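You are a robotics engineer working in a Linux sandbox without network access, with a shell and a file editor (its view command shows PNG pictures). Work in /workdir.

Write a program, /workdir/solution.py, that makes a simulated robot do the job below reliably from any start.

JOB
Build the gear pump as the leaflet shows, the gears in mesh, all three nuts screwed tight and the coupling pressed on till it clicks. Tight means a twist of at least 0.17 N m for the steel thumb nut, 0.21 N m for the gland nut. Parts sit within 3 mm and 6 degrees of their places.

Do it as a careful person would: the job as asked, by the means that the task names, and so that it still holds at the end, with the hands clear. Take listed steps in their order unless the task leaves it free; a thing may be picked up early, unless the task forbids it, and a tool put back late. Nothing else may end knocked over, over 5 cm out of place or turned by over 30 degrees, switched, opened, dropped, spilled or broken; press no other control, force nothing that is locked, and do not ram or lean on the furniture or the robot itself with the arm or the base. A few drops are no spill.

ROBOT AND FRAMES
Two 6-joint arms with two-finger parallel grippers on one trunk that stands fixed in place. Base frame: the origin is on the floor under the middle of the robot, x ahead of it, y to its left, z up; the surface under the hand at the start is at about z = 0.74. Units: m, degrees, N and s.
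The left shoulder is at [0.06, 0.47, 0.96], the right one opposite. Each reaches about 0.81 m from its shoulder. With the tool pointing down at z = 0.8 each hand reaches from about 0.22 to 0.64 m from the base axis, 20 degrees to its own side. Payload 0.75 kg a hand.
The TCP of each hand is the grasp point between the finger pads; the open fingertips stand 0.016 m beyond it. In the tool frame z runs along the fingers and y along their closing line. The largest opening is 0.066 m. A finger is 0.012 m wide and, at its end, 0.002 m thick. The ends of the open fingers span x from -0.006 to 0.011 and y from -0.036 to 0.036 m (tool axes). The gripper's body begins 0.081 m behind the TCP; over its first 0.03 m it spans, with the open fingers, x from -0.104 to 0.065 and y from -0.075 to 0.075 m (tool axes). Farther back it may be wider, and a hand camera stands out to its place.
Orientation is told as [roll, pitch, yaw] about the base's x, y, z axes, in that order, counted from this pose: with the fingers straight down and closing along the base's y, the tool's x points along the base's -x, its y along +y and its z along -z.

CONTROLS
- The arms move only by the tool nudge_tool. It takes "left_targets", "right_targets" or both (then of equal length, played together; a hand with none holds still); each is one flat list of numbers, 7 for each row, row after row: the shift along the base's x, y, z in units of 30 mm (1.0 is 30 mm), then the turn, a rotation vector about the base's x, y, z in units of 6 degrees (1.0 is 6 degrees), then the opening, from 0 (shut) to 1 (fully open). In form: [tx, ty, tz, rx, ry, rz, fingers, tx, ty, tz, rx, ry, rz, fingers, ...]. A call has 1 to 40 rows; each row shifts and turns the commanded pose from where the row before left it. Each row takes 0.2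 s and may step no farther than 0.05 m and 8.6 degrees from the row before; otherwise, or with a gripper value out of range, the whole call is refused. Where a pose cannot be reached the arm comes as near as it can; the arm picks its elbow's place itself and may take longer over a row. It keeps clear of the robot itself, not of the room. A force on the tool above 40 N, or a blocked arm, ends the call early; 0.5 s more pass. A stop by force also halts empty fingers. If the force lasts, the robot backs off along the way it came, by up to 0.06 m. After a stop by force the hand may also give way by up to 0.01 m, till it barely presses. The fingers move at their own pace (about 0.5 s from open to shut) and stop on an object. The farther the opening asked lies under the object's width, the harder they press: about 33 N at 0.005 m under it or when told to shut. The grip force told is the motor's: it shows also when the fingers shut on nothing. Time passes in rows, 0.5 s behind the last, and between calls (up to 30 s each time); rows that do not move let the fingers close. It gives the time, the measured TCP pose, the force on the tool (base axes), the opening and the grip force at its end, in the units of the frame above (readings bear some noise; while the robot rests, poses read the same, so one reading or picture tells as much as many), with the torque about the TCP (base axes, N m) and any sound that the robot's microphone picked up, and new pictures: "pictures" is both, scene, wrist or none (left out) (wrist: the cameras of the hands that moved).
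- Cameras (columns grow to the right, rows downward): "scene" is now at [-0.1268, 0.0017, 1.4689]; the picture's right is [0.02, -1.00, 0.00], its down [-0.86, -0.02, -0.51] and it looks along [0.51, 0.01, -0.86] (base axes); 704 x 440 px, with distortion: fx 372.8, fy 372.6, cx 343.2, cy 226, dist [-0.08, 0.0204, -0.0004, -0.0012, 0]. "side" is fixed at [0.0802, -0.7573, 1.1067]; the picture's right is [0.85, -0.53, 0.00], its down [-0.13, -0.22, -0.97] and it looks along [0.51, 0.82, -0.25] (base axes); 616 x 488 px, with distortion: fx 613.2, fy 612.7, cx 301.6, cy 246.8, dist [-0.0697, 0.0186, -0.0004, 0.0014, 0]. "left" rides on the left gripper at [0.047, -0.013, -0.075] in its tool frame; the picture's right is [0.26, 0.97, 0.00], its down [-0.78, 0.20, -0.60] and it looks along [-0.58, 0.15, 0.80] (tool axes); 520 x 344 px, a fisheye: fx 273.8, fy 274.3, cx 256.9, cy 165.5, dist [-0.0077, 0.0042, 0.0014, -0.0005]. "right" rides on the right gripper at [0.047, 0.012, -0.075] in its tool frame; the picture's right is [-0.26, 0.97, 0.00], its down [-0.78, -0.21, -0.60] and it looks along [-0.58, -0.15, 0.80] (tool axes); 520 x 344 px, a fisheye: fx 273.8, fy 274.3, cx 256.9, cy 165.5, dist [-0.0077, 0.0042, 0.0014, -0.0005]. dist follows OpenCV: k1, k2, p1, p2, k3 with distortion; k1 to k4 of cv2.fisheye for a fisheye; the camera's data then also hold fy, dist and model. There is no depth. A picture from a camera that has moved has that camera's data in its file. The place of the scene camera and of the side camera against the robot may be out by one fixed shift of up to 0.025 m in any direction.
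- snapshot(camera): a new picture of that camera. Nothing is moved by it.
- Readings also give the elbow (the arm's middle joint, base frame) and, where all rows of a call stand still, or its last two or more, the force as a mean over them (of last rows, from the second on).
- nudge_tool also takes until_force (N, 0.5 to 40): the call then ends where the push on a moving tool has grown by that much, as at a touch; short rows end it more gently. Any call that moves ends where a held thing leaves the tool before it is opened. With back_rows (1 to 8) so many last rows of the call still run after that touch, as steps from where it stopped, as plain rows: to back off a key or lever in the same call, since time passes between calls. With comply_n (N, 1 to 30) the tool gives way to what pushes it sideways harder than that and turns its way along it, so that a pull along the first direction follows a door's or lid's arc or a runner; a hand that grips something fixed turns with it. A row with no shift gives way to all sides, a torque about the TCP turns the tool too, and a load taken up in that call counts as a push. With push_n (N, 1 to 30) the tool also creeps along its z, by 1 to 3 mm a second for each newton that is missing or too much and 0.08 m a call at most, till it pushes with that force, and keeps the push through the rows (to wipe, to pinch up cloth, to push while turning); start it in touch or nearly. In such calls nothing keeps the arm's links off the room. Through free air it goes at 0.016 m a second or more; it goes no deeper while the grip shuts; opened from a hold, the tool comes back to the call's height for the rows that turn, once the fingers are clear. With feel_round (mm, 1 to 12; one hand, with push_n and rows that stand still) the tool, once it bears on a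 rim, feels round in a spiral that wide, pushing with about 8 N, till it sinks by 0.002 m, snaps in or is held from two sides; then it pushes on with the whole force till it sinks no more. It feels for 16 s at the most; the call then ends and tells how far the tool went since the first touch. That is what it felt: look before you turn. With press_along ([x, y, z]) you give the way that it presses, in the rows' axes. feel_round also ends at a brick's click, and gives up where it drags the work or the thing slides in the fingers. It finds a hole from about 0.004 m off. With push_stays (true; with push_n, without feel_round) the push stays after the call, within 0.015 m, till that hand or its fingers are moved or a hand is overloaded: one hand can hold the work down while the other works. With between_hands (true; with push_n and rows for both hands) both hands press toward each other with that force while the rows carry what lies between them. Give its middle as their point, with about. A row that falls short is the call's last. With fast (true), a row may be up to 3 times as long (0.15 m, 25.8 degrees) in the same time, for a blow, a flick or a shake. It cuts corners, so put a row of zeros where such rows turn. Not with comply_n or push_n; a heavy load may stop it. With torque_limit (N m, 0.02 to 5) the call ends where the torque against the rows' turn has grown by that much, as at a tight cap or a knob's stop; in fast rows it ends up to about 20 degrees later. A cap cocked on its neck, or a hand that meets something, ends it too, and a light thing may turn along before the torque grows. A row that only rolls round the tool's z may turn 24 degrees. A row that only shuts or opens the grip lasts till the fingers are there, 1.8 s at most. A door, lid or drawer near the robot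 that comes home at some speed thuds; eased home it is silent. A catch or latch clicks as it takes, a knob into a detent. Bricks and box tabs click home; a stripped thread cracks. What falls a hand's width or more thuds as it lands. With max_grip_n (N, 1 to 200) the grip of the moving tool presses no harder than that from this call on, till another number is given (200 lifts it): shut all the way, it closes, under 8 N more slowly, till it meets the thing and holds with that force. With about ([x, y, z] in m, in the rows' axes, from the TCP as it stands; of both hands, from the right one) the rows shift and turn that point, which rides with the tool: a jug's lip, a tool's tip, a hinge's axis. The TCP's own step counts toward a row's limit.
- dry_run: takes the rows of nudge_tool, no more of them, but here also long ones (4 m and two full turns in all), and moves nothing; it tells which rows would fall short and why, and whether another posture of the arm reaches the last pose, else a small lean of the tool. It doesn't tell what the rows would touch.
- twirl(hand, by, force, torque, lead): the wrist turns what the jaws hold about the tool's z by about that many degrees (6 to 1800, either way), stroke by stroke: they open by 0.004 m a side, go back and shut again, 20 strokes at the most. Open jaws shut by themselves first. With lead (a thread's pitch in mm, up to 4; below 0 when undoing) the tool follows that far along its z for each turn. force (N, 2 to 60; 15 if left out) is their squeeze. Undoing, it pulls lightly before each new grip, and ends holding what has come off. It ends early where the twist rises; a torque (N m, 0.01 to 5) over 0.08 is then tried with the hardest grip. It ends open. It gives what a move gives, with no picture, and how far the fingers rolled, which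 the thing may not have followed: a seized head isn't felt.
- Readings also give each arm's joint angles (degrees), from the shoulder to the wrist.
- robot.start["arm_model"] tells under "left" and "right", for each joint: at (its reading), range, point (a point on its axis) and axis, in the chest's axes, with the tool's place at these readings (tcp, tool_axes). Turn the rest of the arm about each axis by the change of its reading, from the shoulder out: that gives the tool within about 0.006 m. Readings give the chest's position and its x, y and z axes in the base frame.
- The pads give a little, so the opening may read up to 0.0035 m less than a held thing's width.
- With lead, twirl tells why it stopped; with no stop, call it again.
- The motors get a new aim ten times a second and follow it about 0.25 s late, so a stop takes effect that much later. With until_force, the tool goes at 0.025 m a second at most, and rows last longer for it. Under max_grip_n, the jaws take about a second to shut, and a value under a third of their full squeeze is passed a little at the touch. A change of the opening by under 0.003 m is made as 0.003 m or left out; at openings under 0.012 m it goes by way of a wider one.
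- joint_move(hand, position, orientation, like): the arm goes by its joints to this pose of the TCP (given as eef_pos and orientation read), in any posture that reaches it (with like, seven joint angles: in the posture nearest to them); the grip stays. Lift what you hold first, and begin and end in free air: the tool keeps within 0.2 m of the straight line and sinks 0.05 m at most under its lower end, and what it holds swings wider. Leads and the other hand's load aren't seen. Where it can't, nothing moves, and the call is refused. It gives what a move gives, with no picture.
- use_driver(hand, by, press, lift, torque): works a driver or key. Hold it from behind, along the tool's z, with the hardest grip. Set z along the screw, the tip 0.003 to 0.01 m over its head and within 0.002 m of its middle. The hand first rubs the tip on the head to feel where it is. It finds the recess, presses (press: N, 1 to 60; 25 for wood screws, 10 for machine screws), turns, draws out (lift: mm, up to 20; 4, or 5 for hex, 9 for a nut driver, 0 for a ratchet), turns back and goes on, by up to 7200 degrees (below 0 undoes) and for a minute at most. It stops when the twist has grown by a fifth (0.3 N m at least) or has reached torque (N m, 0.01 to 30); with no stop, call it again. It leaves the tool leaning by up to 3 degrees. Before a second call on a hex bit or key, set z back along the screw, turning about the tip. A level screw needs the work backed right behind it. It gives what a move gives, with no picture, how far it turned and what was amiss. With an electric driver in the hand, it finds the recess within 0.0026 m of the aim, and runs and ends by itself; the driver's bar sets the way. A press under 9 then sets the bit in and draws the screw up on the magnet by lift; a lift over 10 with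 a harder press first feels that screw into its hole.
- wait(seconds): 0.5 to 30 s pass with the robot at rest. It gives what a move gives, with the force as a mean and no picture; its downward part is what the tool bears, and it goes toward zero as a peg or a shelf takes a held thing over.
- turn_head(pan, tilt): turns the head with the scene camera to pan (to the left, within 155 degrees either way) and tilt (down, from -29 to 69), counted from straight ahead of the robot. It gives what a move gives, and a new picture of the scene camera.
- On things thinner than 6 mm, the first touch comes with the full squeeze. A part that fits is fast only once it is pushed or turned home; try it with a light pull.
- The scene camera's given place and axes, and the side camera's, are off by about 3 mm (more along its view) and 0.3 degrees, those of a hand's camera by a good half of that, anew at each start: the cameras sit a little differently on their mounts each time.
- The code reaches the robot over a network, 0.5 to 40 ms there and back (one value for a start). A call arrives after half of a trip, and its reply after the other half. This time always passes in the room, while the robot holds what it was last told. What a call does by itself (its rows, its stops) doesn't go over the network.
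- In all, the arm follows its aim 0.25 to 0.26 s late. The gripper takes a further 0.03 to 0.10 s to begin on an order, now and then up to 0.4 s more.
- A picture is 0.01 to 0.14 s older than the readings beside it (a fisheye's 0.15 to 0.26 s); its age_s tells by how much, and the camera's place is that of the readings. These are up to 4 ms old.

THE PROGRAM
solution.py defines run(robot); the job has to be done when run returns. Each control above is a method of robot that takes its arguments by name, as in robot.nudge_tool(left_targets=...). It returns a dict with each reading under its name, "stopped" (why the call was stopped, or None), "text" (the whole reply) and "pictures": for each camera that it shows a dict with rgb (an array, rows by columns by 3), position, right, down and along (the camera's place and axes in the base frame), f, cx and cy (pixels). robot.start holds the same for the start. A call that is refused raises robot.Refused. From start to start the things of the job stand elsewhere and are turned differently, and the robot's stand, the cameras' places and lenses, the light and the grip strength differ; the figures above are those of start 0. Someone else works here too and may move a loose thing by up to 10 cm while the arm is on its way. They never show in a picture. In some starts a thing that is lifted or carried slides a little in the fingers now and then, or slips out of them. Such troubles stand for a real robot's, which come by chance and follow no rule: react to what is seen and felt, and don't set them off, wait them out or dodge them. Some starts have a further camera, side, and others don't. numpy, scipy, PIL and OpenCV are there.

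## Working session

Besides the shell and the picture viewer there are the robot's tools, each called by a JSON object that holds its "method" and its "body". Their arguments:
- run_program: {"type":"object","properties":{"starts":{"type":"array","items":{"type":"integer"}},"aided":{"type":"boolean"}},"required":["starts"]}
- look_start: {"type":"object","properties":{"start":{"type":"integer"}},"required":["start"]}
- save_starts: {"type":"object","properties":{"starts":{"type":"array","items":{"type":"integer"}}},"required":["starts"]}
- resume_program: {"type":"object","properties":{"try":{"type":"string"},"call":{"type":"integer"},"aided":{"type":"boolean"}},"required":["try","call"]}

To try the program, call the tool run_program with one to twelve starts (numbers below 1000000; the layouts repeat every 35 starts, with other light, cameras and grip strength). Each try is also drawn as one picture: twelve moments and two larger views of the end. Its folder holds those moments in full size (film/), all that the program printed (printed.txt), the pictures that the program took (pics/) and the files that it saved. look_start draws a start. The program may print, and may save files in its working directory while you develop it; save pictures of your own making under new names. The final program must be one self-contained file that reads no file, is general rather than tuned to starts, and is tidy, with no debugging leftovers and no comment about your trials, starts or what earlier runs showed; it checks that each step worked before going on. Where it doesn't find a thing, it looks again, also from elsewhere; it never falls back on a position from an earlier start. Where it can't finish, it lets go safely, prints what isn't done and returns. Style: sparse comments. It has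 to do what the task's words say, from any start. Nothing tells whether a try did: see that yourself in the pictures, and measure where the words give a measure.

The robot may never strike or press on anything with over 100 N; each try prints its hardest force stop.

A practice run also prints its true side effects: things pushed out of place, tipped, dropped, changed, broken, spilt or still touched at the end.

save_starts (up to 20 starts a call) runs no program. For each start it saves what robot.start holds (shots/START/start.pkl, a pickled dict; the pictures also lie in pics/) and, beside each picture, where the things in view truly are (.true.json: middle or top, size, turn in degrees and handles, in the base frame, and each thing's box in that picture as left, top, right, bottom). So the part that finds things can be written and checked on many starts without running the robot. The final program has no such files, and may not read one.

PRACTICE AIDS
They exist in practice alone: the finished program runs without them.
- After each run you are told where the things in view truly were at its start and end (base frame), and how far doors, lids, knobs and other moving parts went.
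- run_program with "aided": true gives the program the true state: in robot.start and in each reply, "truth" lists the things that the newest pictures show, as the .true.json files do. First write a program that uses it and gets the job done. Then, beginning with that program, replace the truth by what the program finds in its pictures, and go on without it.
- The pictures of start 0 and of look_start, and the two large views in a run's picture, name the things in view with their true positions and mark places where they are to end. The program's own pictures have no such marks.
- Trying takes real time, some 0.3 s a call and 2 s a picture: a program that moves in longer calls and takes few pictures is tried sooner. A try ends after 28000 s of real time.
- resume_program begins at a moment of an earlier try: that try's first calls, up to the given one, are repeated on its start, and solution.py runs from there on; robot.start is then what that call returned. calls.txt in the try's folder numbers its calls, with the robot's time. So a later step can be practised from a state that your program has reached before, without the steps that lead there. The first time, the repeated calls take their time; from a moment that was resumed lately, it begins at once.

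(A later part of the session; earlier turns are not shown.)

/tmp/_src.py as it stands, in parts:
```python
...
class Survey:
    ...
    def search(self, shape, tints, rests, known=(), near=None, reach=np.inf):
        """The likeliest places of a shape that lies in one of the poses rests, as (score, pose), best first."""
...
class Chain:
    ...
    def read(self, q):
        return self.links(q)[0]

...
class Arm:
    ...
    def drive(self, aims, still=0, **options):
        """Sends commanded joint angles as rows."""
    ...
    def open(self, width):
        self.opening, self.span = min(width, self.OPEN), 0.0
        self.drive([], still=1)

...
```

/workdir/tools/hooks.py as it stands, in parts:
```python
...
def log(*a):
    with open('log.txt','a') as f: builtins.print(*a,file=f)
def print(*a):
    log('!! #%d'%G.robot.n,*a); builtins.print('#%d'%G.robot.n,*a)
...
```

```bash
cd /workdir && cat src/i_parts.py src/j_job.py
```

```text
# ---------------------------------------------------------------- the parts

class Bush(Part):
    name, shape, tints, width, grip, weight, leans = "bush", BUSH, ["black"], 15.3, 6, 0.05, (42,)
    drop, depth, enough, tilt, short, dip = 14, 4.5, 2.5, 8, 3.5, 2.5

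    def height(self, view, most=16.0):
        """A seated bush darkens its bore and leaves the face round it bright."""
        def shade(radius):
            ring = apply(self.seat, np.c_[circle(0, 0, radius), np.full(40, self.drop)] * MM)
            hidden = np.any([shape.hides(apply(inv(pose), view.pose[:3, 3]), apply(inv(pose), ring))
                             for shape, pose in self.bench.screens(view, self)], 0)
            uv = view.pixels(ring)
            return view.sample(view.rgb, uv).mean(1)[view.is_free(uv) & ~hidden]

        inside, outside = shade(5.8), shade(10.0)
        if min(len(inside), len(outside)) < 25:
            return None
        if np.percentile(inside, 80) < 0.45 * np.median(outside) < np.percentile(outside, 8):
            self.pose = self.seat
            return 0.0
        return super().height(view, most)


class Racked(Part):
    """A part that waits in the rack."""

    tilt, short, loose, width, gap = 4, 3.0, False, 8.0, 6.0

    def __init__(self, bench, arm, seat, slot):
        super().__init__(bench, arm, seat)
        self.slot = frame(np.multiply(slot, MM))
        self.pose = bench.rack.pose @ self.slot

    def sight(self, view):
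        self.bench.spot(view, self)

    def fetch(self):
        if self.pose is None:
            self.pose = self.bench.rack.pose @ self.slot
        super().fetch()


class Pin(Racked):
    name, shape, grip, weight, leans = "dowel pin", PIN, 18, 0.15, (40, 44, 48)
    drop, depth, enough, play, creep, swing = 14, 13, 7, 3.0, 0.7, 1.5


class Gear(Racked):
    weight, leans, spin = 0.8, (34, 38, 42, 45), 1.5
    lead, drop, depth, enough = (0, 0, 12), 16, 16, 10

    def find_teeth(self, view):
        return self.bench.spot(view, self, [self.pose @ upright([0, 0, 0], a * DEG) for a in (0, 9, 18, 27)])


class DriveGear(Gear):
    name, shape, grip = "drive gear", DRIVE, 33


class IdlerGear(Gear):
    name, shape, grip, period = "idler gear", IDLER, 32, 36 * DEG

    def mount(self):
        drive = next(t for t in self.bench.things if isinstance(t, DriveGear))
        self.seat = upright(self.seat[:3, 3], 2 * yaw_of(self.bench.jig.pose) + 18 * DEG - yaw_of(drive.pose))
        super().mount()

    def mouth(self, attempt=0):
        """Turns a tooth toward a gap of the drive gear, and later beside that."""
        yaw = yaw_of(super().mouth().place)
        yaw += wrap(yaw_of(self.seat) - yaw, self.period) + (0, 0, 7, -7, 14, -14)[attempt] * DEG
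        return Mouth(self, upright(self.seat[:3, 3] + UP * self.drop * MM, yaw), self.heading)


class Plate(Part):
    """A heavy part. A grasp is a handle, a heading against the part's yaw and a lean; the first one reaches the seat."""

    tints, spin = ["grey"], 1.0

    def pick_out(self, sight, known):
        """The plates share their outline; their edges tell which is which, and which way round."""
        kinds = [t.shape for t in self.bench.things if t.loose and isinstance(t, Plate)]
        for score, guess in sight.search(CASE, self.tints, yaws(6), known)[:2]:
            found, shape = max(((fit(sight.view, guess @ upright([0, 0, 0], a), spread(3, 3, 0.5, 0.2, 0.2, 4), [(shape, HERE)],
                                     search=2, reach=2), shape) for shape in kinds for a in (0, np.pi)), key=lambda f: f[0].support)
            if score > 0.15 and shape is self.shape and found.support > 0.5:
                return upright([*found.pose[:2, 3], TABLE], yaw_of(found.pose))
        return None

    def effort(self, arm, grasp, pose, cloud, reach=np.inf, gap=2 * MM):
        """The strain of a grasp; infinite where the hand has no room or is farther out than reach."""
        handle, turn, lean = grasp
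        tool = pinch(apply(pose, np.array([*handle, self.grip]) * MM), yaw_of(pose) + turn * DEG, lean * DEG)
        cost = strain(arm, tool) if arm.out(tool) < reach else np.inf
        return cost if cost < np.inf and hand((self.width + 10) * MM).clearance(tool, cloud) > gap else np.inf

    def ready(self):
        return self.effort(self.arm, self.grasps[0], self.pose, self.bench.cloud(self), Arm.LIFTS) < np.inf

    def fetch(self):
        bench = self.bench
        bench.refresh()
        for _ in range(6):
            if self.pose is None:
                bench.seek(self)
            arm = self.arm if self.ready() else min(bench.left, bench.right, key=lambda a: a.out(self.pose))
            view = bench.overlook(arm, self.pose[:3, 3])
            if not bench.spot(view, self, [self.pose, self.pose @ upright([0, 0, 0], np.pi)]):
                self.pose = None
                continue
            bench.spot_near(view, self, 0.16)
            if not self.ready():
                self.relay(arm)
            elif arm is self.arm:
                self.take_by(arm, self.grasps[0])
                return self.lift()
        raise Trouble(f"the {self.name} can't be lifted")

    def gap_to(self, tree, pose):
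        return tree.query(apply(pose, self.shape.cloud[self.shape.cloud[:, 2] < 9 * MM])[:, :2])[0].min()

    def relay(self, arm):
        """Carries the part to where its own arm can lift it."""
        cloud = self.bench.cloud(self)
        starts = [(self.effort(arm, grasp, self.pose, cloud, Arm.LIFTS), grasp) for grasp in self.grasps]
        if min(cost for cost, _ in starts) == np.inf:
            return self.drag(arm)
        tree, goals = cKDTree(cloud[:, :2]), []
        for spot, turn in itertools.product(self.bench.free_spots(self, 0.04)[::2], (0, -20, 20)):
            place = upright([*spot, TABLE], yaw_of(self.seat) + turn * DEG)
            gap = self.gap_to(tree, place)
            if gap > 0.012 and spot[0] > 0.32:
                cost = self.effort(self.arm, self.grasps[0], place, cloud, Arm.LIFTS - 0.012, 6 * MM)
                goals.append((cost + 10 * arm.out(place) - 20 * min(gap, 0.03), place))
        cost, grasp, place = cheapest((a + b + self.effort(arm, grasp, place, cloud, 0.66, 6 * MM), grasp, place)
                                      for a, grasp in starts if a < np.inf for b, place in sorted(goals, key=price)[:60])
        if cost == np.inf:
            raise Trouble(f"there's no room for the {self.name}")
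        self.take_by(arm, grasp)
        self.lift()
        self.put_down(place)

    def drag(self, arm):
        """Draws the part over the table, till it can be lifted or as far as the way is clear."""
        cloud, start, best = self.bench.cloud(self), self.pose[:3, 3], (np.inf, None, None)
        tree, inward = cKDTree(cloud[:, :2]), unit((arm.chain.shoulder - start) * [1, 1, 0])
        least = min(6 * MM, self.gap_to(tree, self.pose) - MM)
        grasps = sorted(((self.effort(arm, grasp, self.pose, cloud), grasp) for grasp in self.grasps), key=price)
        for turn, aside, (cost, grasp) in itertools.product((0, 3, -3, 6, -6), (0, 20, -20, 40, -40), grasps):
            way, there = [], False
            for length in np.arange(0.006, 0.2, 0.006) if cost < np.inf else ():
                pose = upright(start + rot(UP * aside * DEG) @ inward * length, yaw_of(self.pose) + turn * length)
                if there or self.gap_to(tree, pose) < least or self.effort(arm, grasp, pose, cloud) == np.inf:
                    break
                way.append(pose)
                there = any(self.effort(arm, other, pose, cloud, Arm.LIFTS - 0.012, 5 * MM) < 2.5 for other in self.grasps)
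            if way:
                best = cheapest([best, (0 if there else arm.out(way[-1]), grasp, way)])
            if there:
                break
        cost, grasp, way = best
        if cost == np.inf:
            raise Trouble(f"there's no way to draw the {self.name} nearer")
        self.take_by(arm, grasp)
        arm.carry(0.6 * self.weight, apply(self.held, UP * 0.008))
        for k in range(0, len(way), 6):
            arm.follow([pose @ inv(self.held) for pose in way[k:k + 6]], free=False)
        self.leave()

    def take_by(self, arm, grasp):
        self.handle, turn, lean = grasp
        self.take(arm, yaw_of(self.pose) + turn * DEG, lean * DEG)

    def lift(self):
        start, held = self.carrier.pose, self.held
        if not super().lift() or tilt_of(self.where()) > 10 * DEG:
            self.carrier.line(start, 0.005, free=False)
            self.held = held
            self.leave()
            raise Trouble(f"the {self.name} hangs askew")

    def note_grip(self):
        self.doubt = 2.0
        self.bench.spot(self.carrier.look(), self)
        self.held = inv(self.carrier.pose) @ self.pose

    def centred(self, held):
        return held

    def mouth(self, attempt=0):
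        return Mouth(self, shifted(self.seat, UP * self.drop * MM))

    def put_on(self):
        mouth = self.mouth()
        if np.abs(mouth.miss()[:2]).max() > 20:
            self.approach(mouth)
        self.engage(mouth)
        mouth.settle(8)
        if mouth.depth() < self.enough:
            raise Trouble(f"the {self.name} sticks")
        self.release(self.seat, self.gap)

    def finish(self):
        self.pose, self.loose, self.exact = self.seat, False, True


class Case(Plate):
    name, shape, width, grip, weight, gap = "gear case", CASE, 56.0, 2.5, 4.5, 10.0
    grasps = [((0, 17), -90, 47)] + [((0, 0), turn, lean) for turn in (90, -90) for lean in (32, 38, 45)]
    lead, drop, depth, enough, short = (*STUD, 0), 38, 38, 8, 4.0

    def mouth(self, attempt=0):
        mouth = super().mouth()
        mouth.tilt = self.seat[:3, 0] * -4 * DEG
        return mouth

    def approach(self, mouth):
        self.travel(mouth.at(-7, 0, 45))
        self.hover(mouth, -7, 0, 28, pace=0.015)
        self.hover(mouth, -5.6, 0, 16, pace=0.006)
        mouth.rake(0)

    def engage(self, mouth):
        """Hooks the near end on its stud, then swings the far end over the other."""
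        def far_end():
            relative = inv(mouth.place) @ self.where()
            return apply(relative, np.multiply(self.lead, -MM))[2] / MM, yaw_of(relative)

        if mouth.depth() < 2.5 and not mouth.peck():
            raise Trouble("the case doesn't find the near stud")
        x, y, z = mouth.miss()
        if far_end()[0] > 0:
            mouth.press([mouth.at(x, y, -6, tilt=t) for t in np.linspace(1, -0.25, 7)[1:]])
        for swing in (1, -1, 2, -2, 3, -3):
            if far_end()[0] < -2.5:
                mouth.depth()
                if far_end()[0] < -2.5:
                    return
            mouth.press([mouth.at(x, y, -6, tilt=-0.25, yaw=a) for a in np.linspace(far_end()[1], swing * DEG, 6)[1:]])
        if far_end()[0] > -2.5:
            raise Trouble("the case doesn't find the far stud")


class Cover(Plate):
    name, shape, width, grip, weight, gap = "cover", COVER, 22.0, 12, 5.5, 8.0
    grasps = [(BORE, -48, 40), (BORE, 45, 42)] + [(BORE, turn, lean) for turn in (52, 65, 90, 115, -45, -80) for lean in (35, 42)]
    lead, drop, depth, enough = (*BORE, 0), 54, 54, 51

    def approach(self, mouth):
        self.bench.travel(self.arm, mouth.at(-6, 0, 33), 0.048)
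        self.hover(mouth, -4, 0, 20, pace=0.006)
        self.hover(mouth, -3, 0, 9)

    def engage(self, mouth):
        """The drive shaft gives way to a rake, so the cover is set down on it straight."""
        if mouth.miss()[2] > -2.5 and not mouth.peck():
            raise Trouble("the cover doesn't find the shaft")


class Seal(Part):
    name, shape, tints, width, grip, weight, leans = "seal", SEAL, ["green"], 14.5, 5.5, 0.05, (38,)
    drop, depth, enough, gap, play = 35, 32, 20, 9.0, 3.0


class Nut(Part):
    """A nut that is stood on its thread and then turned down stroke by stroke."""

    gap = 8.0

    def sweep(self):
        """The widest range of headings through which the hand can turn the nut."""
        arm, cloud = self.arm, self.bench.cloud(self)
        headings = bearing(self.seat[:3, 3] - arm.chain.shoulder) + np.arange(-55, 56, 5) * DEG

        def clear(heading, height):
            tool = self.grasp(shifted(self.seat, UP * height * MM), heading, self.lean)
            q = arm.chain.posture(tool)
            return (q is not None and q[2] > 44 * DEG and q[4] > 20 * DEG
                    and hand((self.width + self.gap) * MM).clearance(tool, cloud) > 1.5 * MM)

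        labels, n = ndimage.label([clear(h, 0) and clear(h, self.thread) for h in headings])
        if not n:
            raise Trouble(f"there's no room to turn the {self.name}")
        return headings[labels == 1 + np.bincount(labels)[1:].argmax()][[-1, 0]]

    def finish(self):
        arm, self.loose, self.lean = self.arm, False, self.leans[0] * DEG
        first, last = self.sweep()
        height, free, tight = np.clip((self.pose[2, 3] - self.seat[2, 3]) / MM, 0, self.thread + 1), [], []
        advance = self.pitch * (first - last) / (2 * np.pi)

        def arc(start, end, z0, z1):
            return [self.grasp(shifted(self.seat, UP * (z0 + (z1 - z0) * t) * MM), start + (end - start) * t, self.lean)
                    for t in np.linspace(0, 1, int(abs(end - start) / (7.8 * DEG)) + 2)[1:]]

        def approach():
            arm.open((self.width + self.gap) * MM)
            tool = self.grasp(shifted(self.seat, UP * height * MM), first, self.lean)
            self.bench.travel(arm, tool)
            arm.line(shifted(tool, UP * 0.02), 0.01)
            arm.line(tool, 0.004)

        approach()
        for stroke in range(int(self.thread / advance * 1.5) + 16):
            try:
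                arm.shut(self.width * MM)
                arm.follow(arc(heading_of(arm.pose), last, height - 0.3, height - 1), free=False)
                twist = arm.twist - np.median(free or [0.08])
                stuck = twist > 0.12 and height < 1.5
                if stuck:
                    tight.append(twist)
                else:
                    free.append(arm.twist)
                    height = max(0, height - advance)
                arm.open((self.width + self.gap) * MM)
                if stroke % 4 == 3 or stuck:
                    seen = self.height(arm.look(), self.thread + 3)
                    height = height if seen is None else max(0, seen)
                if len(tight) >= 5 and np.sort(tight)[-3] > self.torque + 0.03 or len(tight) >= 12:
                    break
                arm.follow(arc(last, first, height, height))
                if stroke % 4 == 3:
                    arm.jump(arm.q)
            except Trouble as trouble:
                print(f"{self.name}: {trouble}")
                approach()
        arm.rise(0.012, 0.008, 0.025)
        if max(tight, default=0) < self.torque:
            raise Trouble(f"the {self.name} isn't tight")
        super().finish()


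class ThumbNut(Nut):
    name, shape, tints, width, grip, weight = "thumb nut", NUT, ["grey"], 22.0, 7, 0.5
    drop, depth, enough, thread, play, pitch, torque = 12, 6, 3, 6, 8.0, 1.0, 0.17

    def __init__(self, bench, arm, seat):
        super().__init__(bench, arm, seat)
        self.leans = (38 if arm is bench.left else 42,)


class GlandNut(Nut):
    name, shape, tints, width, grip, weight, leans = "gland nut", GLAND, ["brass"], 29.8, 9, 0.8, (40,)
    drop, depth, enough, short, thread, play, pitch, torque = 22, 18, 14, 1.5, 4, 6.0, 1.5, 0.21


class Coupling(Part):
    name, shape, tints, width, grip, weight, leans = "coupling", COUPLING, ["orange"], 24.4, 9, 0.2, (40,)
    drop, depth, enough, gap = 13, 4, 1.5, 12.0

    def put_on(self):
        arm, mouth = self.arm, self.insert()
        arm.clicked = False
        for push in (4, 8, 12, 15, 18, 21, 24, 27):
            arm.push, z = push, mouth.miss()[2]
            arm.follow([mouth.at(0, 0, z - k) for k in (1, 2, 3)], free=False)
            if arm.clicked:
                break
        arm.push = 0.0
        arm.follow([mouth.at(0, 0, mouth.miss()[2])], free=False)
        if not arm.clicked:
            raise Trouble("the coupling doesn't click")
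        self.release(upright(self.seat[:3, 3], yaw_of(self.where())), self.gap)


# ---------------------------------------------------------------- the job

class Job:
    """The leaflet's steps, in their order."""

    def __init__(self, robot):
        self.bench, self.todo = Bench(robot), None

    def prepare(self):
        bench, left, right = self.bench, self.bench.left, self.bench.right
        sight = bench.find_fixtures()
        self.todo = [Bush(bench, left, (0, -BORE[1], 28)), Bush(bench, left, (0, BORE[1], 28)),
                     Pin(bench, left, (DOWEL[0], -DOWEL[1], 28), (0, -82.5, 2)),
                     Pin(bench, left, (*DOWEL, 28), (0, -34.5, 2)),
                     Case(bench, left, (0, 0, BODY_TOP)),
                     DriveGear(bench, left, (*BORE, 30), (0, 79.5, 4)),
                     IdlerGear(bench, left, (0, -BORE[1], 30), (0, 19.5, 4)),
                     Cover(bench, left, (0, 0, CASE_TOP)),
                     ThumbNut(bench, right, (0, -STUD[1], COVER_TOP)), ThumbNut(bench, left, (*STUD, COVER_TOP)),
                     Seal(bench, left, (*BORE, 77)), GlandNut(bench, left, (*BORE, 75)), Coupling(bench, left, (*BORE, 99))]
        bench.survey(sight, [part for part in self.todo if part.loose])
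        bench.board = sight.board(bench.placed())
        bench.calibrate(right)
        bench.calibrate(left)
        self.see_rack()

    def see_rack(self):
        bench, racked = self.bench, [part for part in self.todo if isinstance(part, Racked)]
        for turn in (10, 30, -10):
            view = bench.overlook(bench.left, bench.rack.pose[:3, 3], turn, 15, 0.2)
            found = fit(view, bench.rack.pose, spread(6, 6, 0.7, 0.2, 0.2, 2),
                        [(RACK, HERE)] + [(part.shape, part.slot) for part in racked], search=24, tries=5)
            if found.support > 0.35:
                bench.rack.pose = found.pose
                for part in racked:
                    part.pose, part.doubt = found.pose @ part.slot, 1.0
                if all([part.find_teeth(view) for part in racked if isinstance(part, Gear)]):
                    return
        raise Trouble("the gears aren't seen in the rack")

    def share_out(self, part):
        """Of two like parts, gives the next step the one that is easier to take."""
        for twin in self.todo[1:]:
            if type(twin) is type(part) and part.loose and twin.pose is not None:
                def cost(pose):
                    far = np.linalg.norm(pose[:3, 3] - part.arm.chain.shoulder) - np.linalg.norm(pose[:3, 3] - twin.arm.chain.shoulder)
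                    return min(part.plan(pose)[0], 100) + 100 * far

                if part.pose is None or cost(twin.pose) < cost(part.pose):
                    part.pose, part.doubt, twin.pose, twin.doubt = twin.pose, twin.doubt, part.pose, part.doubt

    def build(self):
        if self.todo is None:
            self.prepare()
        while self.todo:
            self.share_out(self.todo[0])
            self.todo[0].mount()
            self.todo.pop(0)

    def leave(self):
        for part in self.todo or ():
            if part.held is not None:
                try:
                    part.set_aside()
                except Trouble:
                    part.release(None, part.gap)
        self.bench.park(self.bench.left)
        self.bench.park(self.bench.right)


def run(robot):
    job = Job(robot)
    for stage in (job.build, job.leave):
        try:
            stage()
        except (Trouble, robot.Refused) as trouble:
            print(f"stopped: {trouble}")
    if job.todo is None or job.todo:
        print("not done:", ", ".join(part.name for part in job.todo) if job.todo else "the whole pump")
    else:
        print("the pump is built")
```

```bash
cd /workdir && cat tools/hooks.py tools/blob.py tools/sub.py tools/steps.py tools/lg.sh; ls runs | tail -15; ls runs/045_start1
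```

```text
# ======== dev hooks (never part of the final file)
import pickle, os, sys, io, builtins, traceback
np.set_printoptions(precision=2, suppress=True, linewidth=220)
def show(v6): return (np.asarray(v6) / np.repeat([MM, DEG], 3)).round(1)
class G: robot=None; job=None; fits=[]; npic=0; pics=True; stop=None; last={}
def log(*a):
    with open('log.txt','a') as f: builtins.print(*a,file=f)
def print(*a):
    log('!! #%d'%G.robot.n,*a); builtins.print('#%d'%G.robot.n,*a)
class Logged:
    def __init__(s, robot):
        s.r = robot; s.start = robot.start; s.Refused = robot.Refused; s.n = 0; s.last = robot.start
    def __getattr__(s, name):
        f = getattr(s.r, name)
        def call(**k):
            try: r = f(**k)
            except s.Refused as e:
                log('   #',s.n,name,'REFUSED',e); raise
            s.n += 1; s.last = r
            extra = [l for l in r['text'].split('\n') if not l.startswith(('left_', 'right_', 'chest', 'head pan', 'time:', 'left joints', 'right joints', 'truth', 'stops so far'))]
            if r.get('stopped') or (extra and name not in ('snapshot', 'turn_head')): log('   #', s.n, name, '|', ' / '.join(extra)[:300])
            if r.get('pictures') and r.get('truth') is not None: pickle.dump((s.n,r['truth']),open('truth.pkl','ab'))
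            return r
        return call
def bright(v): return (255*(v.rgb/max(120,np.percentile(v.rgb,98))).clip(0,1)**.7).astype(np.uint8)
def draw(v,items,scale=2,text=''):
    im=bright(v); im[v.free==0]=(im[v.free==0]*[.8,.8,1]).astype(np.uint8)
    im=cv2.resize(im,None,fx=scale,fy=scale,interpolation=cv2.INTER_CUBIC)
    for pose,things,screens in items:
        o=Outline(v,inv(v.pose)@pose,things,[(s,inv(pose)@p) for s,p in screens])
        if not len(o):continue
        off,q=o.match(v,1.5)
        for u,a,b in zip(o.uv,off,q):
            p=(u+.5)*scale-.5
            cv2.circle(im,(int(p[0]*16),int(p[1]*16)),12,(0,255,0) if abs(a)<.8 and b>.4 else (255,0,0),-1,cv2.LINE_AA,4)
    cv2.putText(im,text,(3,14),0,.5,(255,255,0),1,cv2.LINE_AA)
    return im
SHAPES={k:v for k,v in globals().items() if isinstance(v,Shape)}
def shape_name(s): return next((k for k,v in SHAPES.items() if v is s),'?')
_fit=fit
def fit(view,guess,cov,things,screens=(),*a,**k):
    f=_fit(view,guess,cov,things,screens,*a,**k); G.fits.append((view,view.pose.copy(),guess,things,screens,f)); del G.fits[:-40]; return f
def shown(tag,pick=None,extra=''):
    if not G.fits: return log('   ',tag,extra)
    view,vp,guess,things,screens,f=pick or max(G.fits,key=lambda r:r[5].count*r[5].support)
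    G.npic+=1; os.makedirs('dbg',exist_ok=True); now,view.pose=view.pose,vp; A=getattr(view,'arm',None)
    cv2.imwrite('dbg/%03d.jpg'%G.npic,draw(view,[(f.pose,things,screens)],text='%d #%d %s %.2f'%(G.npic,G.robot.n,tag,f.support))[...,::-1],[1,85]); view.pose=now
    pickle.dump(dict(n=G.npic,call=G.robot.n,name=tag,sum=int(view.rgb.sum(dtype=float)),pose=vp,guess=guess,found=f.pose,support=f.support,count=f.count,
       things=[(shape_name(s),p) for s,p in things],screens=[(shape_name(s),p) for s,p in screens],**(A or {})),open('views.pkl','ab'))
    log('    fit #%d'%G.robot.n,tag,show(unstep(inv(G.fits[0][2])@f.pose)),'%.2f %d pic %d'%(f.support,f.count,G.npic),extra)
TRUE={'bush':'carbon bush','cover':'pump cover','thumb nut':'steel thumb nut','seal':'shaft seal','coupling':'shaft coupling'}
def tru(part):
    if not hasattr(part,'name') or G.robot.last.get('truth') is None: return ''
    T=[t for t in G.robot.last['truth'] if t['name']==TRUE.get(part.name,part.name)]
    if not T: return 'TRUE unseen'
    W=frame([.575,.03,.74])@inv(part.bench.jig.pose); P=W@(part.where() if part.where() is not None else part.seat)
    t=min(T,key=lambda t:np.linalg.norm(np.array(t['centre'])-P[:3,3])); mid=apply(P,[0,0,part.shape.cloud[:,2].max()/2])
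    return 'TRUE at %s foot %.0f tilt %s yaw %s | mine-true %s'%(((np.array(t['centre'])-[.575,.03,0])[:2]/MM).round(0),(t['foot_top_z'][0]-.74)/MM,t['tilt'],t['yaw'],((mid-t['centre'])/MM).round(1))
def after(cls,name):
    def deco(g):
        f=cls.__dict__[name]
        def w(s,*a,**k):
            G.fits=[]; r=f(s,*a,**k); g(s,r,*a,**k); return r
        setattr(cls,name,w)
    return deco
@after(Arm,'look')
def _(s,v): v.arm=dict(lens=s.lens,width=s.width,tool=s.pose,q=s.q,side=s.side)
@after(Bench,'see_jig')
def _(s,r,arm,view): shown('jig',G.fits[-1],'ok' if r else 'NO')
@after(Bench,'spot')
def _(s,r,view,thing,*a,**k): shown('spot '+thing.name,None,('ok ' if r else 'NO ')+tru(thing))
@after(Part,'review')
def _(s,r,view):
    n,f=G.fits[0],max(G.fits[1:],key=lambda r:r[5].count*r[5].support)
    shown('held '+s.name,f if f[5].support>n[5].support+.1 else n,'near %.2f far %.2f lean %.1f '%(n[5].support,f[5].support,tilt_of(inv(s.held)@frame(R=DOWN))/DEG)+tru(s))
@after(Part,'height')
def _(s,r,*a): shown('height '+s.name,max(G.fits,key=lambda r:r[5].support*r[5].count/(r[5].count+10)),'-> %s '%(r if r is None else round(r,1))+tru(s))
@after(Bush,'height')
def _(s,r,view,*a):
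    if not G.fits: G.fits=[(view,view.pose,s.seat,[(BUSH,HERE)],(),Fit(s.seat))]; shown('shade',None,'-> %s '%r+tru(s))
@after(Bench,'find_fixtures')
def _(s,r): shown('fixtures',None,'jig %s rack %s shift %s'%(show(unstep(s.jig.pose)),show(unstep(s.rack.pose)),s.eye_shift/MM))
@after(Bench,'survey')
def _(s,r,sight,parts):
    for p in parts: log('    survey #%d'%G.robot.n,p.name,None if p.pose is None else show(unstep(p.pose))[[0,1,5]],tru(p))
@after(Job,'see_rack')
def _(s,r): log('    rack',show(unstep(inv(s.bench.jig.pose)@s.bench.rack.pose)),'teeth',[round(wrap(yaw_of(p.pose),36*DEG)/DEG,1) for p in s.todo if isinstance(p,Gear)])
@after(Arm,'shut')
def _(s,r,span): pass
G.mouth=None
def before(cls,name):
    def deco(g):
        f=cls.__dict__[name]
        def w(s,*a,**k): g(s,*a,**k); return f(s,*a,**k)
        setattr(cls,name,w)
    return deco
@after(Mouth,'__init__')
def _(s,r,*a): G.mouth=s
@before(Part,'take')
def _(s,arm,heading,lean,*a): log('  take #%d'%G.robot.n,s.name,arm.side,'heading %.0f lean %.0f'%(heading/DEG,lean/DEG),'put',s.heading and round(s.heading/DEG),show(unstep(s.pose))[[0,1,5]])
def shutlog(s):
    A=s.carrier; log('  shut #%d'%G.robot.n,((A.pose[:3,3]-s.grasp(s.pose,heading_of(A.pose),tilt_of(A.pose@frame(R=DOWN)))[:3,3])/MM).round(1),'w %.1f'%(A.width/MM),A.reply[A.side+'_grasp_force'])
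before(Part,'note_grip')(shutlog); before(Plate,'note_grip')(shutlog)
for _n in('relay','put_down','insert','release','set_aside'):
    before(Part,_n)(lambda s,*a,_n=_n,**k:log('  %s #%d'%(_n,G.robot.n),s.name))
@before(Plate,'drag')
def _(s,arm): log('  drag #%d'%G.robot.n,s.name,show(unstep(s.where()))[[0,1,5]])
@after(Nut,'sweep')
def _(s,r): log('  sweep',r/DEG)
@after(Bench,'refresh')
def _(s,r): pass
_drive=Arm.drive
def drive(s,aims,still=0,**o):
    try: _drive(s,aims,still,**o)
    finally:
        m,h=s.band(s.q); f=sys._getframe(1); names=[]
        while f and len(names)<9: names.append(f.f_code.co_name); f=f.f_back
        by=[n for n in names if n not in('w','track','follow','drive','<lambda>','press')]
        pickle.dump(dict(n=G.robot.n,side=s.side,t=s.reply['time'],aim=s.aim,q=s.q,m=m,h=h,F=s.force,M=s.reply[s.side+'_moment'],pose=s.pose,rows=len(aims),w=s.width,stop=s.reply['stopped'],by='/'.join(by[:2]),weight=s.weight),open('drive.pkl','ab'))
        M=G.mouth
        if len(aims) and M is not None and M.part.held is not None and M.arm is s and M.miss()[2]<35 and np.abs(M.miss()[:2]).max()<20:
            log('      #%d %-14s'%(G.robot.n,'/'.join(by[:2])),M.miss().round(1),(rotvec(M.part.where()[:3,:3]@M.place[:3,:3].T)@M.axes.T/DEG).round(1),'F',s.force.round(0))
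        elif len(aims) and by[0]=='finish' and s.span:
            p=G.job.todo[0]; log('      #%d stroke t%.0f'%(G.robot.n,s.reply['time']),((apply(s.pose,TIP)-p.seat[:3,3])/MM).round(1),'h %.1f'%(heading_of(s.pose)/DEG),'F',s.force.round(0),'M',s.reply[s.side+'_moment'],'w %.1f'%(s.width/MM))
Arm.drive=drive
def persistent(o):
    if isinstance(o,Logged): return 'robot'
    if isinstance(o,Shape): return 'S'+shape_name(o)
    if isinstance(o,type) and globals().get(o.__name__) is o and o.__name__ not in('Rotation',): return 'C'+o.__name__
    if isinstance(o,dict) and 'stopped' in o and 'text' in o or o is G.robot.start: return 'reply'
class Saver(pickle.Pickler):
    def persistent_id(s,o): return persistent(o)
    def reducer_override(s,o):
        if persistent(type(o)): return blank,(type(o),),o.__dict__
        return NotImplemented
import copyreg
blank=copyreg.__newobj__
class Loader(pickle.Unpickler):
    def persistent_load(s,k): return G.robot if k=='robot' else G.robot.start if k=='reply' else globals()[k[1:]]
def save_state(name):
    os.makedirs('states',exist_ok=True)
    with open('states/%04d_%s.pkl'%(G.robot.n,name.replace(' ','_')),'wb') as f: Saver(f,4).dump((G.robot.n,G.npic,G.job))
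class Enough(Exception): pass
@before(Part,'mount')
def _(s):
    log('STEP',s.name,'#%d t%.0f'%(G.robot.n,G.robot.last['time'])); G.mouth=None
    if G.job.todo[0] is s: save_state(s.name)
    if G.stop==s.name: raise Trouble('dev stop')
_init=Job.__init__
def init(s,robot):
    G.job=s
    if 'BLOB' not in globals(): return _init(s,robot)
    import base64,zlib
    jobs=[Loader(io.BytesIO(zlib.decompress(base64.b64decode(b)))).load() for b in BLOB]
    robot.n,G.npic,job=min(jobs,key=lambda j:sum(np.abs(a.q/DEG-np.delete(robot.start[a.side+'_joint angles'],2)).sum() for a in(j[2].bench.left,j[2].bench.right)))
    s.__dict__.update(job.__dict__)
    for a in(s.bench.left,s.bench.right): a.note(robot.start); a.lost=True
Job.__init__=init
_run=run
def run(robot):
    G.robot=Logged(robot)
    try: _run(G.robot)
    except Exception: log(traceback.format_exc()); raise
    log('END #%d t%.0f'%(G.robot.n,G.robot.last['time']))
import sys,zlib,base64
print('BLOB=',[base64.b64encode(zlib.compress(open(f,'rb').read(),9)).decode() for f in sys.argv[1:]])
def sub(f,a,b,n=1):
    f='/workdir/'+f;s=open(f).read();assert a in s,(f,a);assert n!=1 or s.count(a)==1,(f,a,s.count(a));open(f,'w').write(s.replace(a,b))
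"""per step: calls, rakes, pecks, stuck strides"""
import sys,re,glob
for d in sorted(glob.glob(f'/workdir/runs/{sys.argv[1]}_start*'),key=lambda d:int(d.split('start')[1])):
    L=open(d+'/log.txt').read().split('STEP ');out=[]
    for s in L[1:]:
        name=s.split(' #')[0][:5];n=[int(x) for x in re.findall(r'#(\d+)',s)]
        r=len(re.findall(r'line/rake',s));p=len(re.findall(r'peck/',s));se=len(re.findall(r'settle/',s));st=len(re.findall('stroke t',s));t=len(re.findall('  take #',s));e=len(re.findall('!!',s))
        out.append(name+(' t%d'%t if t>1 else '')+(' r%d'%r if r>1 else '')+(' p%d'%p if p else '')+' s%d'%se+(' k%d'%st if st else '')+(' !%d'%e if e else ''))
    print(d.split('_')[-1][5:],'|'.join(out))
#!/bin/sh
# lg.sh RUN FROM TO : the log between two call numbers, shortened
awk -v a="$2" -v b="${3:-99999}" '{ if (match($0,/#[0-9]+/)) n=substr($0,RSTART+1,RLENGTH-1)+0; if (n>=a && n<=b) print }' runs/$1/log.txt | sed -e 's/  */ /g' -e 's/\[ /[/g' -e 's/\. / /g' -e 's/\.\]/]/g' -e 's/mine-true/d/' -e 's/TRUE at/T/' | cut -c1-200
043_start2
043_start3
044_start1
044_start4
044_start6
045_start0
045_start1
045_start2
045_start3
045_start4
045_start5
045_start6
045_start7
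045_start8
045_start9
calls.txt
dbg
drive.pkl
film
film.png
log.txt
pics
printed.txt
solution.py
states
truth.pkl
views.pkl
```

```bash
cd /workdir && python3 - <<'E'
import re
for s in (1,2,3,4,6):
    L=open(f'runs/045_start{s}/log.txt').read().split('STEP ')
    for b in L[1:]:
        if 'stroke t' in b:
            rows=re.findall(r'#(\d+) stroke t\d+ \[(.*?)\] h (\S+) F \[(.*?)\] M \[(.*?)\] w (\S+)',b)
            sw=re.search(r'sweep (.*)',b).group(1)
            print(s,b[:10],sw,len(rows))
            for r in rows[-14:]:
                print('   ',r[0],re.sub(' +',' ',r[1]),'h',r[2],'F',re.sub(' +',' ',r[3]),'M',r[4],r[5]) if s in (2,4) else None
E
grep -n "nudge_tool" runs/045_start2/calls.txt | tail -3; sed -n 1,30p runs/045_start2/printed.txt
```

```text
1 thumb nut  [75.05  5.05] 49
1 thumb nut  [ 12.51 -87.49] 26
1 gland nut  [ -0.27 -80.27] 18
2 thumb nut  [80.23  5.23] 59
    674  1.1 -0.9 7.9 h 5.6 F  -8. -11. 4. M 0.2, 0.06, 0.14 20.7
    678  1.2 -0.8 6.6 h 5.5 F -10. -13. 2. M 0.16, -0.1, 0.23 20.7
    683  1.8 -0.6 6.7 h 5.5 F  -7. -10. 2. M 0.21, 0.01, 0.18 20.7
    689  0.7 -1. 5.4 h 5.7 F  -9. -13. 2. M 0.2, 0.11, 0.2 20.7
    693  0.8 -1.1 7.9 h 5.7 F  -9. -13. 3. M 0.2, 0.0, 0.2 20.7
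    697  0.3 -1. 6.8 h 5.9 F  -9. -11. 2. M 0.19, 0.02, 0.12 20.7
    701  1.4 -0.9 6.9 h 5.6 F -12. -13. 3. M 0.29, -0.01, 0.21 20.7
    707 -0. -1.1 7.1 h 5.7 F -12. -13. 1. M 0.21, -0.04, 0.25 20.7
    712  0.1 -1.1 6.9 h 5.6 F  -9. -12. 1. M 0.19, 0.0, 0.2 20.7
    716  0.4 -0.8 6.7 h 6.0 F  -9. -12. 3. M 0.19, 0.03, 0.2 20.7
    720  0.8 -0.8 6.7 h 5.9 F  -8. -10. 2. M 0.19, 0.02, 0.19 20.7
    726 -0.2 -1. 6.2 h 5.8 F  -9. -11. 2. M 0.17, 0.03, 0.19 20.7
    730  0.5 -1. 6.9 h 5.8 F -10. -12. 2. M 0.2, -0.01, 0.24 20.7
    735 -0. -0.8 7.  h 5.8 F  -9. -12. 2. M 0.09, -0.12, 0.29 20.7
2 thumb nut  [ 17.81 -87.19] 32
    860 -0.5 -0.2 6.6 h -87.4 F -16. 8. 1. M -0.07, -0.23, 0.14 20.6
    864 -0.4 -0.4 7.3 h -87.3 F -15. 8. 3. M 0.04, -0.32, 0.09 20.6
    870 -0.2 -1.9 8.4 h -86.6 F -15. 6. 2. M 0.04, -0.16, 0.15 20.7
    874 -0.5 -1.3 6.3 h -86.6 F -15. 7. 1. M -0.08, -0.09, 0.27 20.7
    879 -0.3 -1.5 6.9 h -86.4 F -16. 6. 3. M -0.06, -0.17, 0.27 20.7
    884 -0.3 -1.7 6.7 h -86.5 F -15. 5. 2. M 0.05, -0.23, 0.25 20.9
    890 -0.5 -0.8 6.7 h -86.3 F -16. 7. 2. M 0.08, -0.21, 0.29 20.9
    895 -0.2 -1.4 6.6 h -86.3 F -14. 7. 2. M -0.06, -0.19, 0.25 20.9
    900 -0.3 -0.1 6.  h -86.7 F -17. 8. 2. M -0.08, -0.11, 0.32 20.9
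    905 -0.4 -1.3 6.5 h -86.2 F -15. 6. 2. M -0.09, -0.13, 0.3 20.9
    911 -0.3 -0.8 6.5 h -86.1 F -16. 7. 3. M 0.11, -0.19, 0.31 20.9
    916 -0.5 -1. 7.  h -86.1 F -16. 7. 1. M -0.1, -0.14, 0.34 20.9
    921 -0.5 -1.4 7.5 h -86.3 F -15. 6. 2. M -0.12, -0.19, 0.4 20.7
    926 -0.3 -1.3 7.  h -86.1 F -15. 7. 2. M 0.07, -0.22, 0.33 20.7
2 gland nut  [  0.01 -79.99] 34
    1132 -0.4 0.2 9.1 h -79.6 F -13. 8. 2. M 0.08, -0.19, 0.16 28.7
    1136 -0.3 -0.3 8.9 h -79.6 F -15. 8. 2. M 0.06, -0.18, 0.12 28.9
    1140 -0.3 -0. 8.3 h -79.6 F -16. 9. 2. M 0.04, -0.28, 0.18 28.7
    1144 -0.3 -1.4 9.  h -79.7 F -13. 6. 1. M 0.04, -0.13, 0.09 28.9
    1150 -0.2 -0.9 9.4 h -79.6 F -15. 8. 2. M -0.05, -0.13, 0.16 28.9
    1154 -0.3 -0.2 8.2 h -79.7 F -16. 9. 1. M -0.09, -0.16, 0.2 28.9
    1158 -0.5 0.4 8.2 h -79.6 F -15. 8. 1. M 0.07, -0.17, 0.11 29.1
    1162 -0.2 -0.5 7.7 h -79.8 F -14. 7. 0. M 0.05, -0.13, 0.13 29.1
    1168 -0.4 0.4 9.6 h -79.6 F -14. 8. 2. M 0.04, -0.16, 0.15 29.1
    1172 -0. -1.6 9.4 h -79.6 F -15. 8. 3. M 0.02, -0.18, 0.17 29.1
    1176 -0.2 -1.3 8.6 h -79.5 F -15. 8. 1. M 0.06, -0.19, 0.2 29.1
    1180 -0.2 -1.8 8.4 h -79.4 F -14. 8. 2. M 0.0, -0.16, 0.19 29.1
    1186 -0.4 0.1 8.8 h -79.6 F -15. 8. 1. M 0.04, -0.17, 0.2 29.1
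    1190 -0.1 -0.2 8.9 h -79.3 F -14. 8. 3. M 0.05, -0.21, 0.2 29.1
3 thumb nut  [34.97 -0.03] 81
3 thumb nut  [ 17.24 -87.76] 26
3 gland nut  [ -0.54 -80.54] 17
4 thumb nut  [75.38  5.38] 36
    557  0.9 -0.2 7.8 h 5.0 F  -8. -12. 1. M 0.38, 0.05, 0.1 20.8
    561  0.5 -0.4 7.9 h 5.2 F -10. -12. 3. M 0.34, -0.01, 0.12 20.5
    567  1. -0.3 9.5 h 5.1 F  -9. -12. 2. M 0.33, 0.03, 0.09 20.5
    571  0.2 -0.5 7.4 h 5.1 F -10. -12. 1. M 0.36, 0.06, 0.16 20.8
    575  0.4 -0.4 7.5 h 5.1 F -11. -13. 2. M 0.34, 0.04, 0.13 20.5
    579  0.6 -0.3 8.3 h 5.0 F -11. -13. 3. M 0.39, 0.1, 0.06 20.5
    585  0.1 -0.4 7.2 h 5.1 F  -8. -12. 2. M 0.32, 0.05, 0.14 20.8
    589  0.3 -0.4 6.8 h 5.1 F -10. -12. 1. M 0.43, 0.04, 0.12 20.5
    593  1. -0.4 7.6 h 5.5 F  -8. -12. 2. M 0.35, 0.01, 0.21 20.5
    597  1. -0.6 7.6 h 6.4 F  -9. -13. 2. M 0.35, 0.04, 0.48 20.5
    603  1.4 -0.6 8.1 h 6.3 F -11. -15. 4. M 0.12, -0.13, 0.51 20.5
    608  1.2 -0.5 7.4 h 6.4 F -10. -13. 2. M 0.28, 0.03, 0.48 20.5
    613  0.6 -0.5 6.9 h 6.6 F  -9. -13. 2. M 0.26, -0.02, 0.42 20.5
    618  0.9 -0.6 7.4 h 6.4 F -11. -13. 1. M 0.32, 0.05, 0.4 20.5
4 thumb nut  [ 12.96 -87.04] 26
    716 -0.4 0.4 8.9 h -87.1 F -15. 7. 2. M 0.04, -0.32, 0.11 20.5
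    720 -0.4 0.1 8.4 h -87.2 F -16. 8. 2. M 0.1, -0.35, 0.13 20.8
    724 -0.3 -0.4 8.3 h -87.6 F -16. 10. 3. M 0.09, -0.38, 0.11 20.5
    728 -0.5 -1.2 8.  h -87.5 F -16. 8. 2. M 0.16, -0.37, 0.14 20.5
    734 -0.4 -0.9 8.1 h -87.2 F -14. 6. 1. M 0.07, -0.38, 0.11 20.8
    738 -0.4 -0. 7.5 h -87.4 F -16. 9. 2. M 0.11, -0.4, 0.06 20.5
    742 -0.2 -1.1 7.1 h -87.3 F -16. 8. 2. M 0.12, -0.37, 0.11 20.5
    746 -0.4 -0.7 7.1 h -87.1 F -15. 7. 1. M 0.08, -0.38, 0.12 20.8
    752 -0.2 -0.3 6.9 h -87.3 F -15. 8. 3. M 0.09, -0.39, 0.08 20.5
    756 -0.5 -1.8 6.7 h -85.6 F -14. 6. 0. M 0.09, -0.15, 0.4 20.5
    761 -0.4 -1.6 7.8 h -85.4 F -14. 6. 1. M 0.06, -0.29, 0.49 20.5
    766 -0.4 -2.5 7.5 h -85.5 F -16. 6. 2. M 0.06, -0.29, 0.42 20.5
    772 -0.5 -1.3 7.1 h -85.7 F -15. 6. 1. M 0.12, -0.3, 0.42 20.5
    777 -0.2 -1.5 7.1 h -85.6 F -16. 7. 1. M -0.02, -0.21, 0.45 20.5
4 gland nut  [  0.15 -79.85] 18
    876 -0. -0.4 12.2 h -80.3 F -13. 7. 1. M 0.0, -0.4, 0.14 28.6
    880 -0. 0.5 11.2 h -80.4 F -16. 11. 3. M 0.12, -0.42, 0.08 29.2
    884 -0.1 -0.3 11.  h -80.2 F -14. 8. 1. M 0.02, -0.4, 0.12 28.9
    888 -0.4 0.6 10.1 h -80.4 F -16. 10. 2. M 0.14, -0.5, 0.11 28.6
    894 -0.2 -0.6 11.2 h -80.2 F -13. 8. 1. M 0.07, -0.46, 0.12 28.6
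    898 -0.2 0.5 9.7 h -80.4 F -16. 11. 2. M 0.06, -0.41, 0.09 29.2
    902 -0. 0.2 9.1 h -80.4 F -18. 10. 2. M -0.01, -0.43, 0.14 29.4
    906 -0.2 0.6 9.  h -80.9 F -17. 10. 2. M 0.2, -0.51, 0.13 28.6
    912 -0.3 -0. 7.4 h -80.4 F -15. 8. 1. M -0.02, -0.48, 0.21 28.6
    916 -0.3 -0.5 8.9 h -78.3 F -15. 8. 2. M 0.07, -0.23, 0.51 29.4
    921 -0.5 -0.2 9.4 h -77.9 F -14. 8. 2. M 0.03, -0.14, 0.54 28.9
    926 -0.6 0.2 9.5 h -78.2 F -15. 8. 2. M 0.06, -0.22, 0.57 28.9
    932 -0.4 -1.4 9.5 h -78.1 F -14. 6. 1. M 0.07, -0.21, 0.56 28.9
    937 -0.4 -1. 8.9 h -78.0 F -14. 7. 2. M -0.05, -0.25, 0.67 28.9
6 thumb nut  [76.05  6.05] 35
6 thumb nut  [ 14.11 -85.89] 26
6 gland nut  [  1.23 -78.77] 18
1228:1228 2085.0 s nudge_tool
1229:1229 2085.7 s nudge_tool
1230:1230 2090.5 s nudge_tool
#47 bush: the bush isn't where it was
#1231 the pump is built
```

```bash
cd /workdir && python3 - <<'E'
import re,pickle,numpy as np
np.set_printoptions(precision=2,suppress=True,linewidth=200)
def load(f):
    o=[];h=open(f,'rb')
    while 1:
        try:o.append(pickle.load(h))
        except EOFError:return o
D={d['n']:d for d in load('runs/045_start2/drive.pkl')}
L=open(f'runs/045_start2/log.txt').read().split('STEP ')
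for b in L[1:]:
    if 'stroke t' in b and b.startswith('gland'):
        for l in b.split('\n'):
            m=re.search(r'#(\d+) stroke t\d+ \[(.*?)\] h (\S+) F \[(.*?)\] M \[(.*?)\] w (\S+)',l)
            if m:
                d=D[int(m[1])];print(m[1],re.sub(' +',' ',m[2]),m[3],'Mz',d['M'][2],'w',m[6],'lead',np.degrees(d['aim']-d['q']-d['m']))
            elif 'height' in l: print('     ',re.sub(' +',' ',l.split('->')[1])[:80])
E
```

```text
       4.1 TRUE at [ 0. 13.] foot 79 tilt 0 yaw -163.0 | mine-true [ 0.1 -0.5 -0.1]
1038 -0.5 0.6 11.4 -80.4 Mz 0.13 w 28.6 lead [-0.13  1.14 -0.91 -0.03  0.54  0.61]
1042 -0.3 0.1 12.4 -80.4 Mz 0.09 w 28.6 lead [-0.23  1.13 -0.54  0.42  0.35  0.22]
1046  0. -0.8 12.5 -80.3 Mz 0.15 w 28.7 lead [-0.28  1.14 -0.55  0.3   0.57  0.18]
1050 -0.3 0.6 10.7 -80.3 Mz 0.1 w 29.2 lead [-0.18  1.25 -1.04  0.14  0.75  0.54]
       2.3 TRUE at [ 0. 13.] foot 78 tilt 0 yaw -146.0 | mine-true [-0. -1.1 -0.9]
1056  0. -0.7 11.2 -80.3 Mz 0.13 w 28.6 lead [-0.2   1.14 -0.67 -0.07  0.62  0.46]
1060 -0.2 -0.6 10.1 -80.4 Mz 0.11 w 28.6 lead [-0.22  0.84 -0.11  0.26  0.11  0.12]
1064 -0.2 -0.4 9.6 -80.4 Mz 0.13 w 28.6 lead [-0.19  1.29 -1.2  -0.31  1.02  1.01]
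1068 -0.2 -0.8 9.1 -80.0 Mz 0.16 w 28.9 lead [-0.28  1.31 -1.23 -0.09  1.19  0.5 ]
       1.3 TRUE at [ 0. 13.] foot 77 tilt 0 yaw -119.0 | mine-true [-0.2 -0.9 -1. ]
1074 -0.5 0. 9.1 -80.2 Mz 0.18 w 29.2 lead [-0.22  1.12 -0.7   0.24  0.5   0.1 ]
1078 -0.2 -0.3 9.3 -80.4 Mz 0.11 w 28.6 lead [-0.25  0.94 -0.18  0.52  0.13  0.06]
1082  0. -1.2 9.7 -80.7 Mz 0.17 w 28.6 lead [-0.18  0.72  0.25  0.08 -0.17  0.33]
1086 -0. -1.5 8.8 -80.4 Mz 0.11 w 28.6 lead [-0.32  1.01 -0.43  0.17  0.62  0.39]
       -0.3 TRUE at [ 0. 13.] foot 75 tilt 0 yaw -95.0 | mine-true [-0.2 -0.9 -0.6]
1092 -0.2 -0.4 8.6 -79.7 Mz 0.34 w 29.1 lead [-0.22  0.99 -0.31  0.3   0.26 -0.73]
       -0.4 TRUE at [ 0. 13.] foot 75 tilt 0 yaw -176.0 | mine-true [-0.2 -0.6 -0.6]
1097 -0.8 0.5 9.4 -79.6 Mz 0.3 w 28.7 lead [-0.16  1.54 -1.34 -0.08  0.79 -0.22]
       -0.6 TRUE at [ 0. 13.] foot 75 tilt 0 yaw 174.0 | mine-true [-0.5 -0.7 -0.8]
1102 -0. -1.4 8.9 -79.6 Mz 0.3 w 28.7 lead [-0.24  0.98 -0.36 -0.03  0.49 -0.52]
       -0.4 TRUE at [ 0. 13.] foot 75 tilt 0 yaw 174.0 | mine-true [-0.2 -0.6 -0.7]
1107 -0.3 -1. 9.2 -79.6 Mz 0.24 w 28.7 lead [-0.25  1.19 -0.7  -0.01  0.65 -0.5 ]
       -0.5 TRUE at [ 0. 13.] foot 75 tilt 0 yaw 173.0 | mine-true [-0.3 -0.7 -0.8]
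1113 -0.4 -0.6 9.7 -79.6 Mz 0.19 w 28.7 lead [-0.18  1.32 -0.92 -0.23  0.68 -0.24]
1117 -0. -1.5 8.4 -79.9 Mz 0.24 w 28.6 lead [-0.2   0.77 -0.05 -0.12  0.22 -0.33]
1121  0.2 -3.1 9.4 -79.8 Mz 0.27 w 28.6 lead [-0.28  0.64  0.31 -0.22  0.18 -0.53]
       -0.5 TRUE at [ 0. 13.] foot 75 tilt 0 yaw 172.0 | mine-true [-0.2 -0.7 -0.7]
1126 -0.1 -1.4 8.8 -79.6 Mz 0.22 w 28.7 lead [-0.26  0.95 -0.29  0.08  0.42 -0.66]
       -0.5 TRUE at [ 0. 13.] foot 75 tilt 0 yaw 172.0 | mine-true [-0.2 -0.6 -0.8]
1132 -0.4 0.2 9.1 -79.6 Mz 0.16 w 28.7 lead [-0.13  1.38 -1.13 -0.21  0.75 -0.14]
1136 -0.3 -0.3 8.9 -79.6 Mz 0.12 w 28.9 lead [-0.2   1.24 -0.85 -0.01  0.66 -0.45]
1140 -0.3 -0. 8.3 -79.6 Mz 0.18 w 28.7 lead [-0.18  1.16 -0.77  0.07  0.57 -0.43]
1144 -0.3 -1.4 9.  -79.7 Mz 0.09 w 28.9 lead [-0.24  0.84 -0.02  0.11  0.08 -0.76]
       -0.6 TRUE at [ 0. 13.] foot 75 tilt 0 yaw 171.0 | mine-true [-0.2 -0.6 -0.9]
1150 -0.2 -0.9 9.4 -79.6 Mz 0.16 w 28.9 lead [-0.16  0.88 -0.04  0.    0.02 -0.82]
1154 -0.3 -0.2 8.2 -79.7 Mz 0.2 w 28.9 lead [-0.12  1.3  -1.22 -0.5   0.96  0.19]
1158 -0.5 0.4 8.2 -79.6 Mz 0.11 w 29.1 lead [-0.13  1.21 -0.91 -0.08  0.54 -0.33]
1162 -0.2 -0.5 7.7 -79.8 Mz 0.13 w 29.1 lead [-0.2   0.95 -0.47  0.07  0.44 -0.37]
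       -0.5 TRUE at [ 0. 13.] foot 75 tilt 0 yaw 170.0 | mine-true [-0.1 -0.6 -0.8]
1168 -0.4 0.4 9.6 -79.6 Mz 0.15 w 29.1 lead [-0.09  1.44 -1.19 -0.35  0.7  -0.15]
1172 -0. -1.6 9.4 -79.6 Mz 0.17 w 29.1 lead [-0.2   0.94 -0.24 -0.19  0.34 -0.6 ]
1176 -0.2 -1.3 8.6 -79.5 Mz 0.2 w 29.1 lead [-0.28  0.83  0.01  0.38  0.15 -1.22]
1180 -0.2 -1.8 8.4 -79.4 Mz 0.19 w 29.1 lead [-0.27  0.87 -0.25 -0.08  0.46 -0.82]
       -0.6 TRUE at [ 0. 13.] foot 75 tilt 0 yaw 169.0 | mine-true [-0.4 -0.5 -0.9]
1186 -0.4 0.1 8.8 -79.6 Mz 0.2 w 29.1 lead [-0.1   1.17 -0.76 -0.23  0.43 -0.34]
1190 -0.1 -0.2 8.9 -79.3 Mz 0.2 w 29.1 lead [-0.17  1.33 -1.09 -0.22  0.89 -0.45]
```

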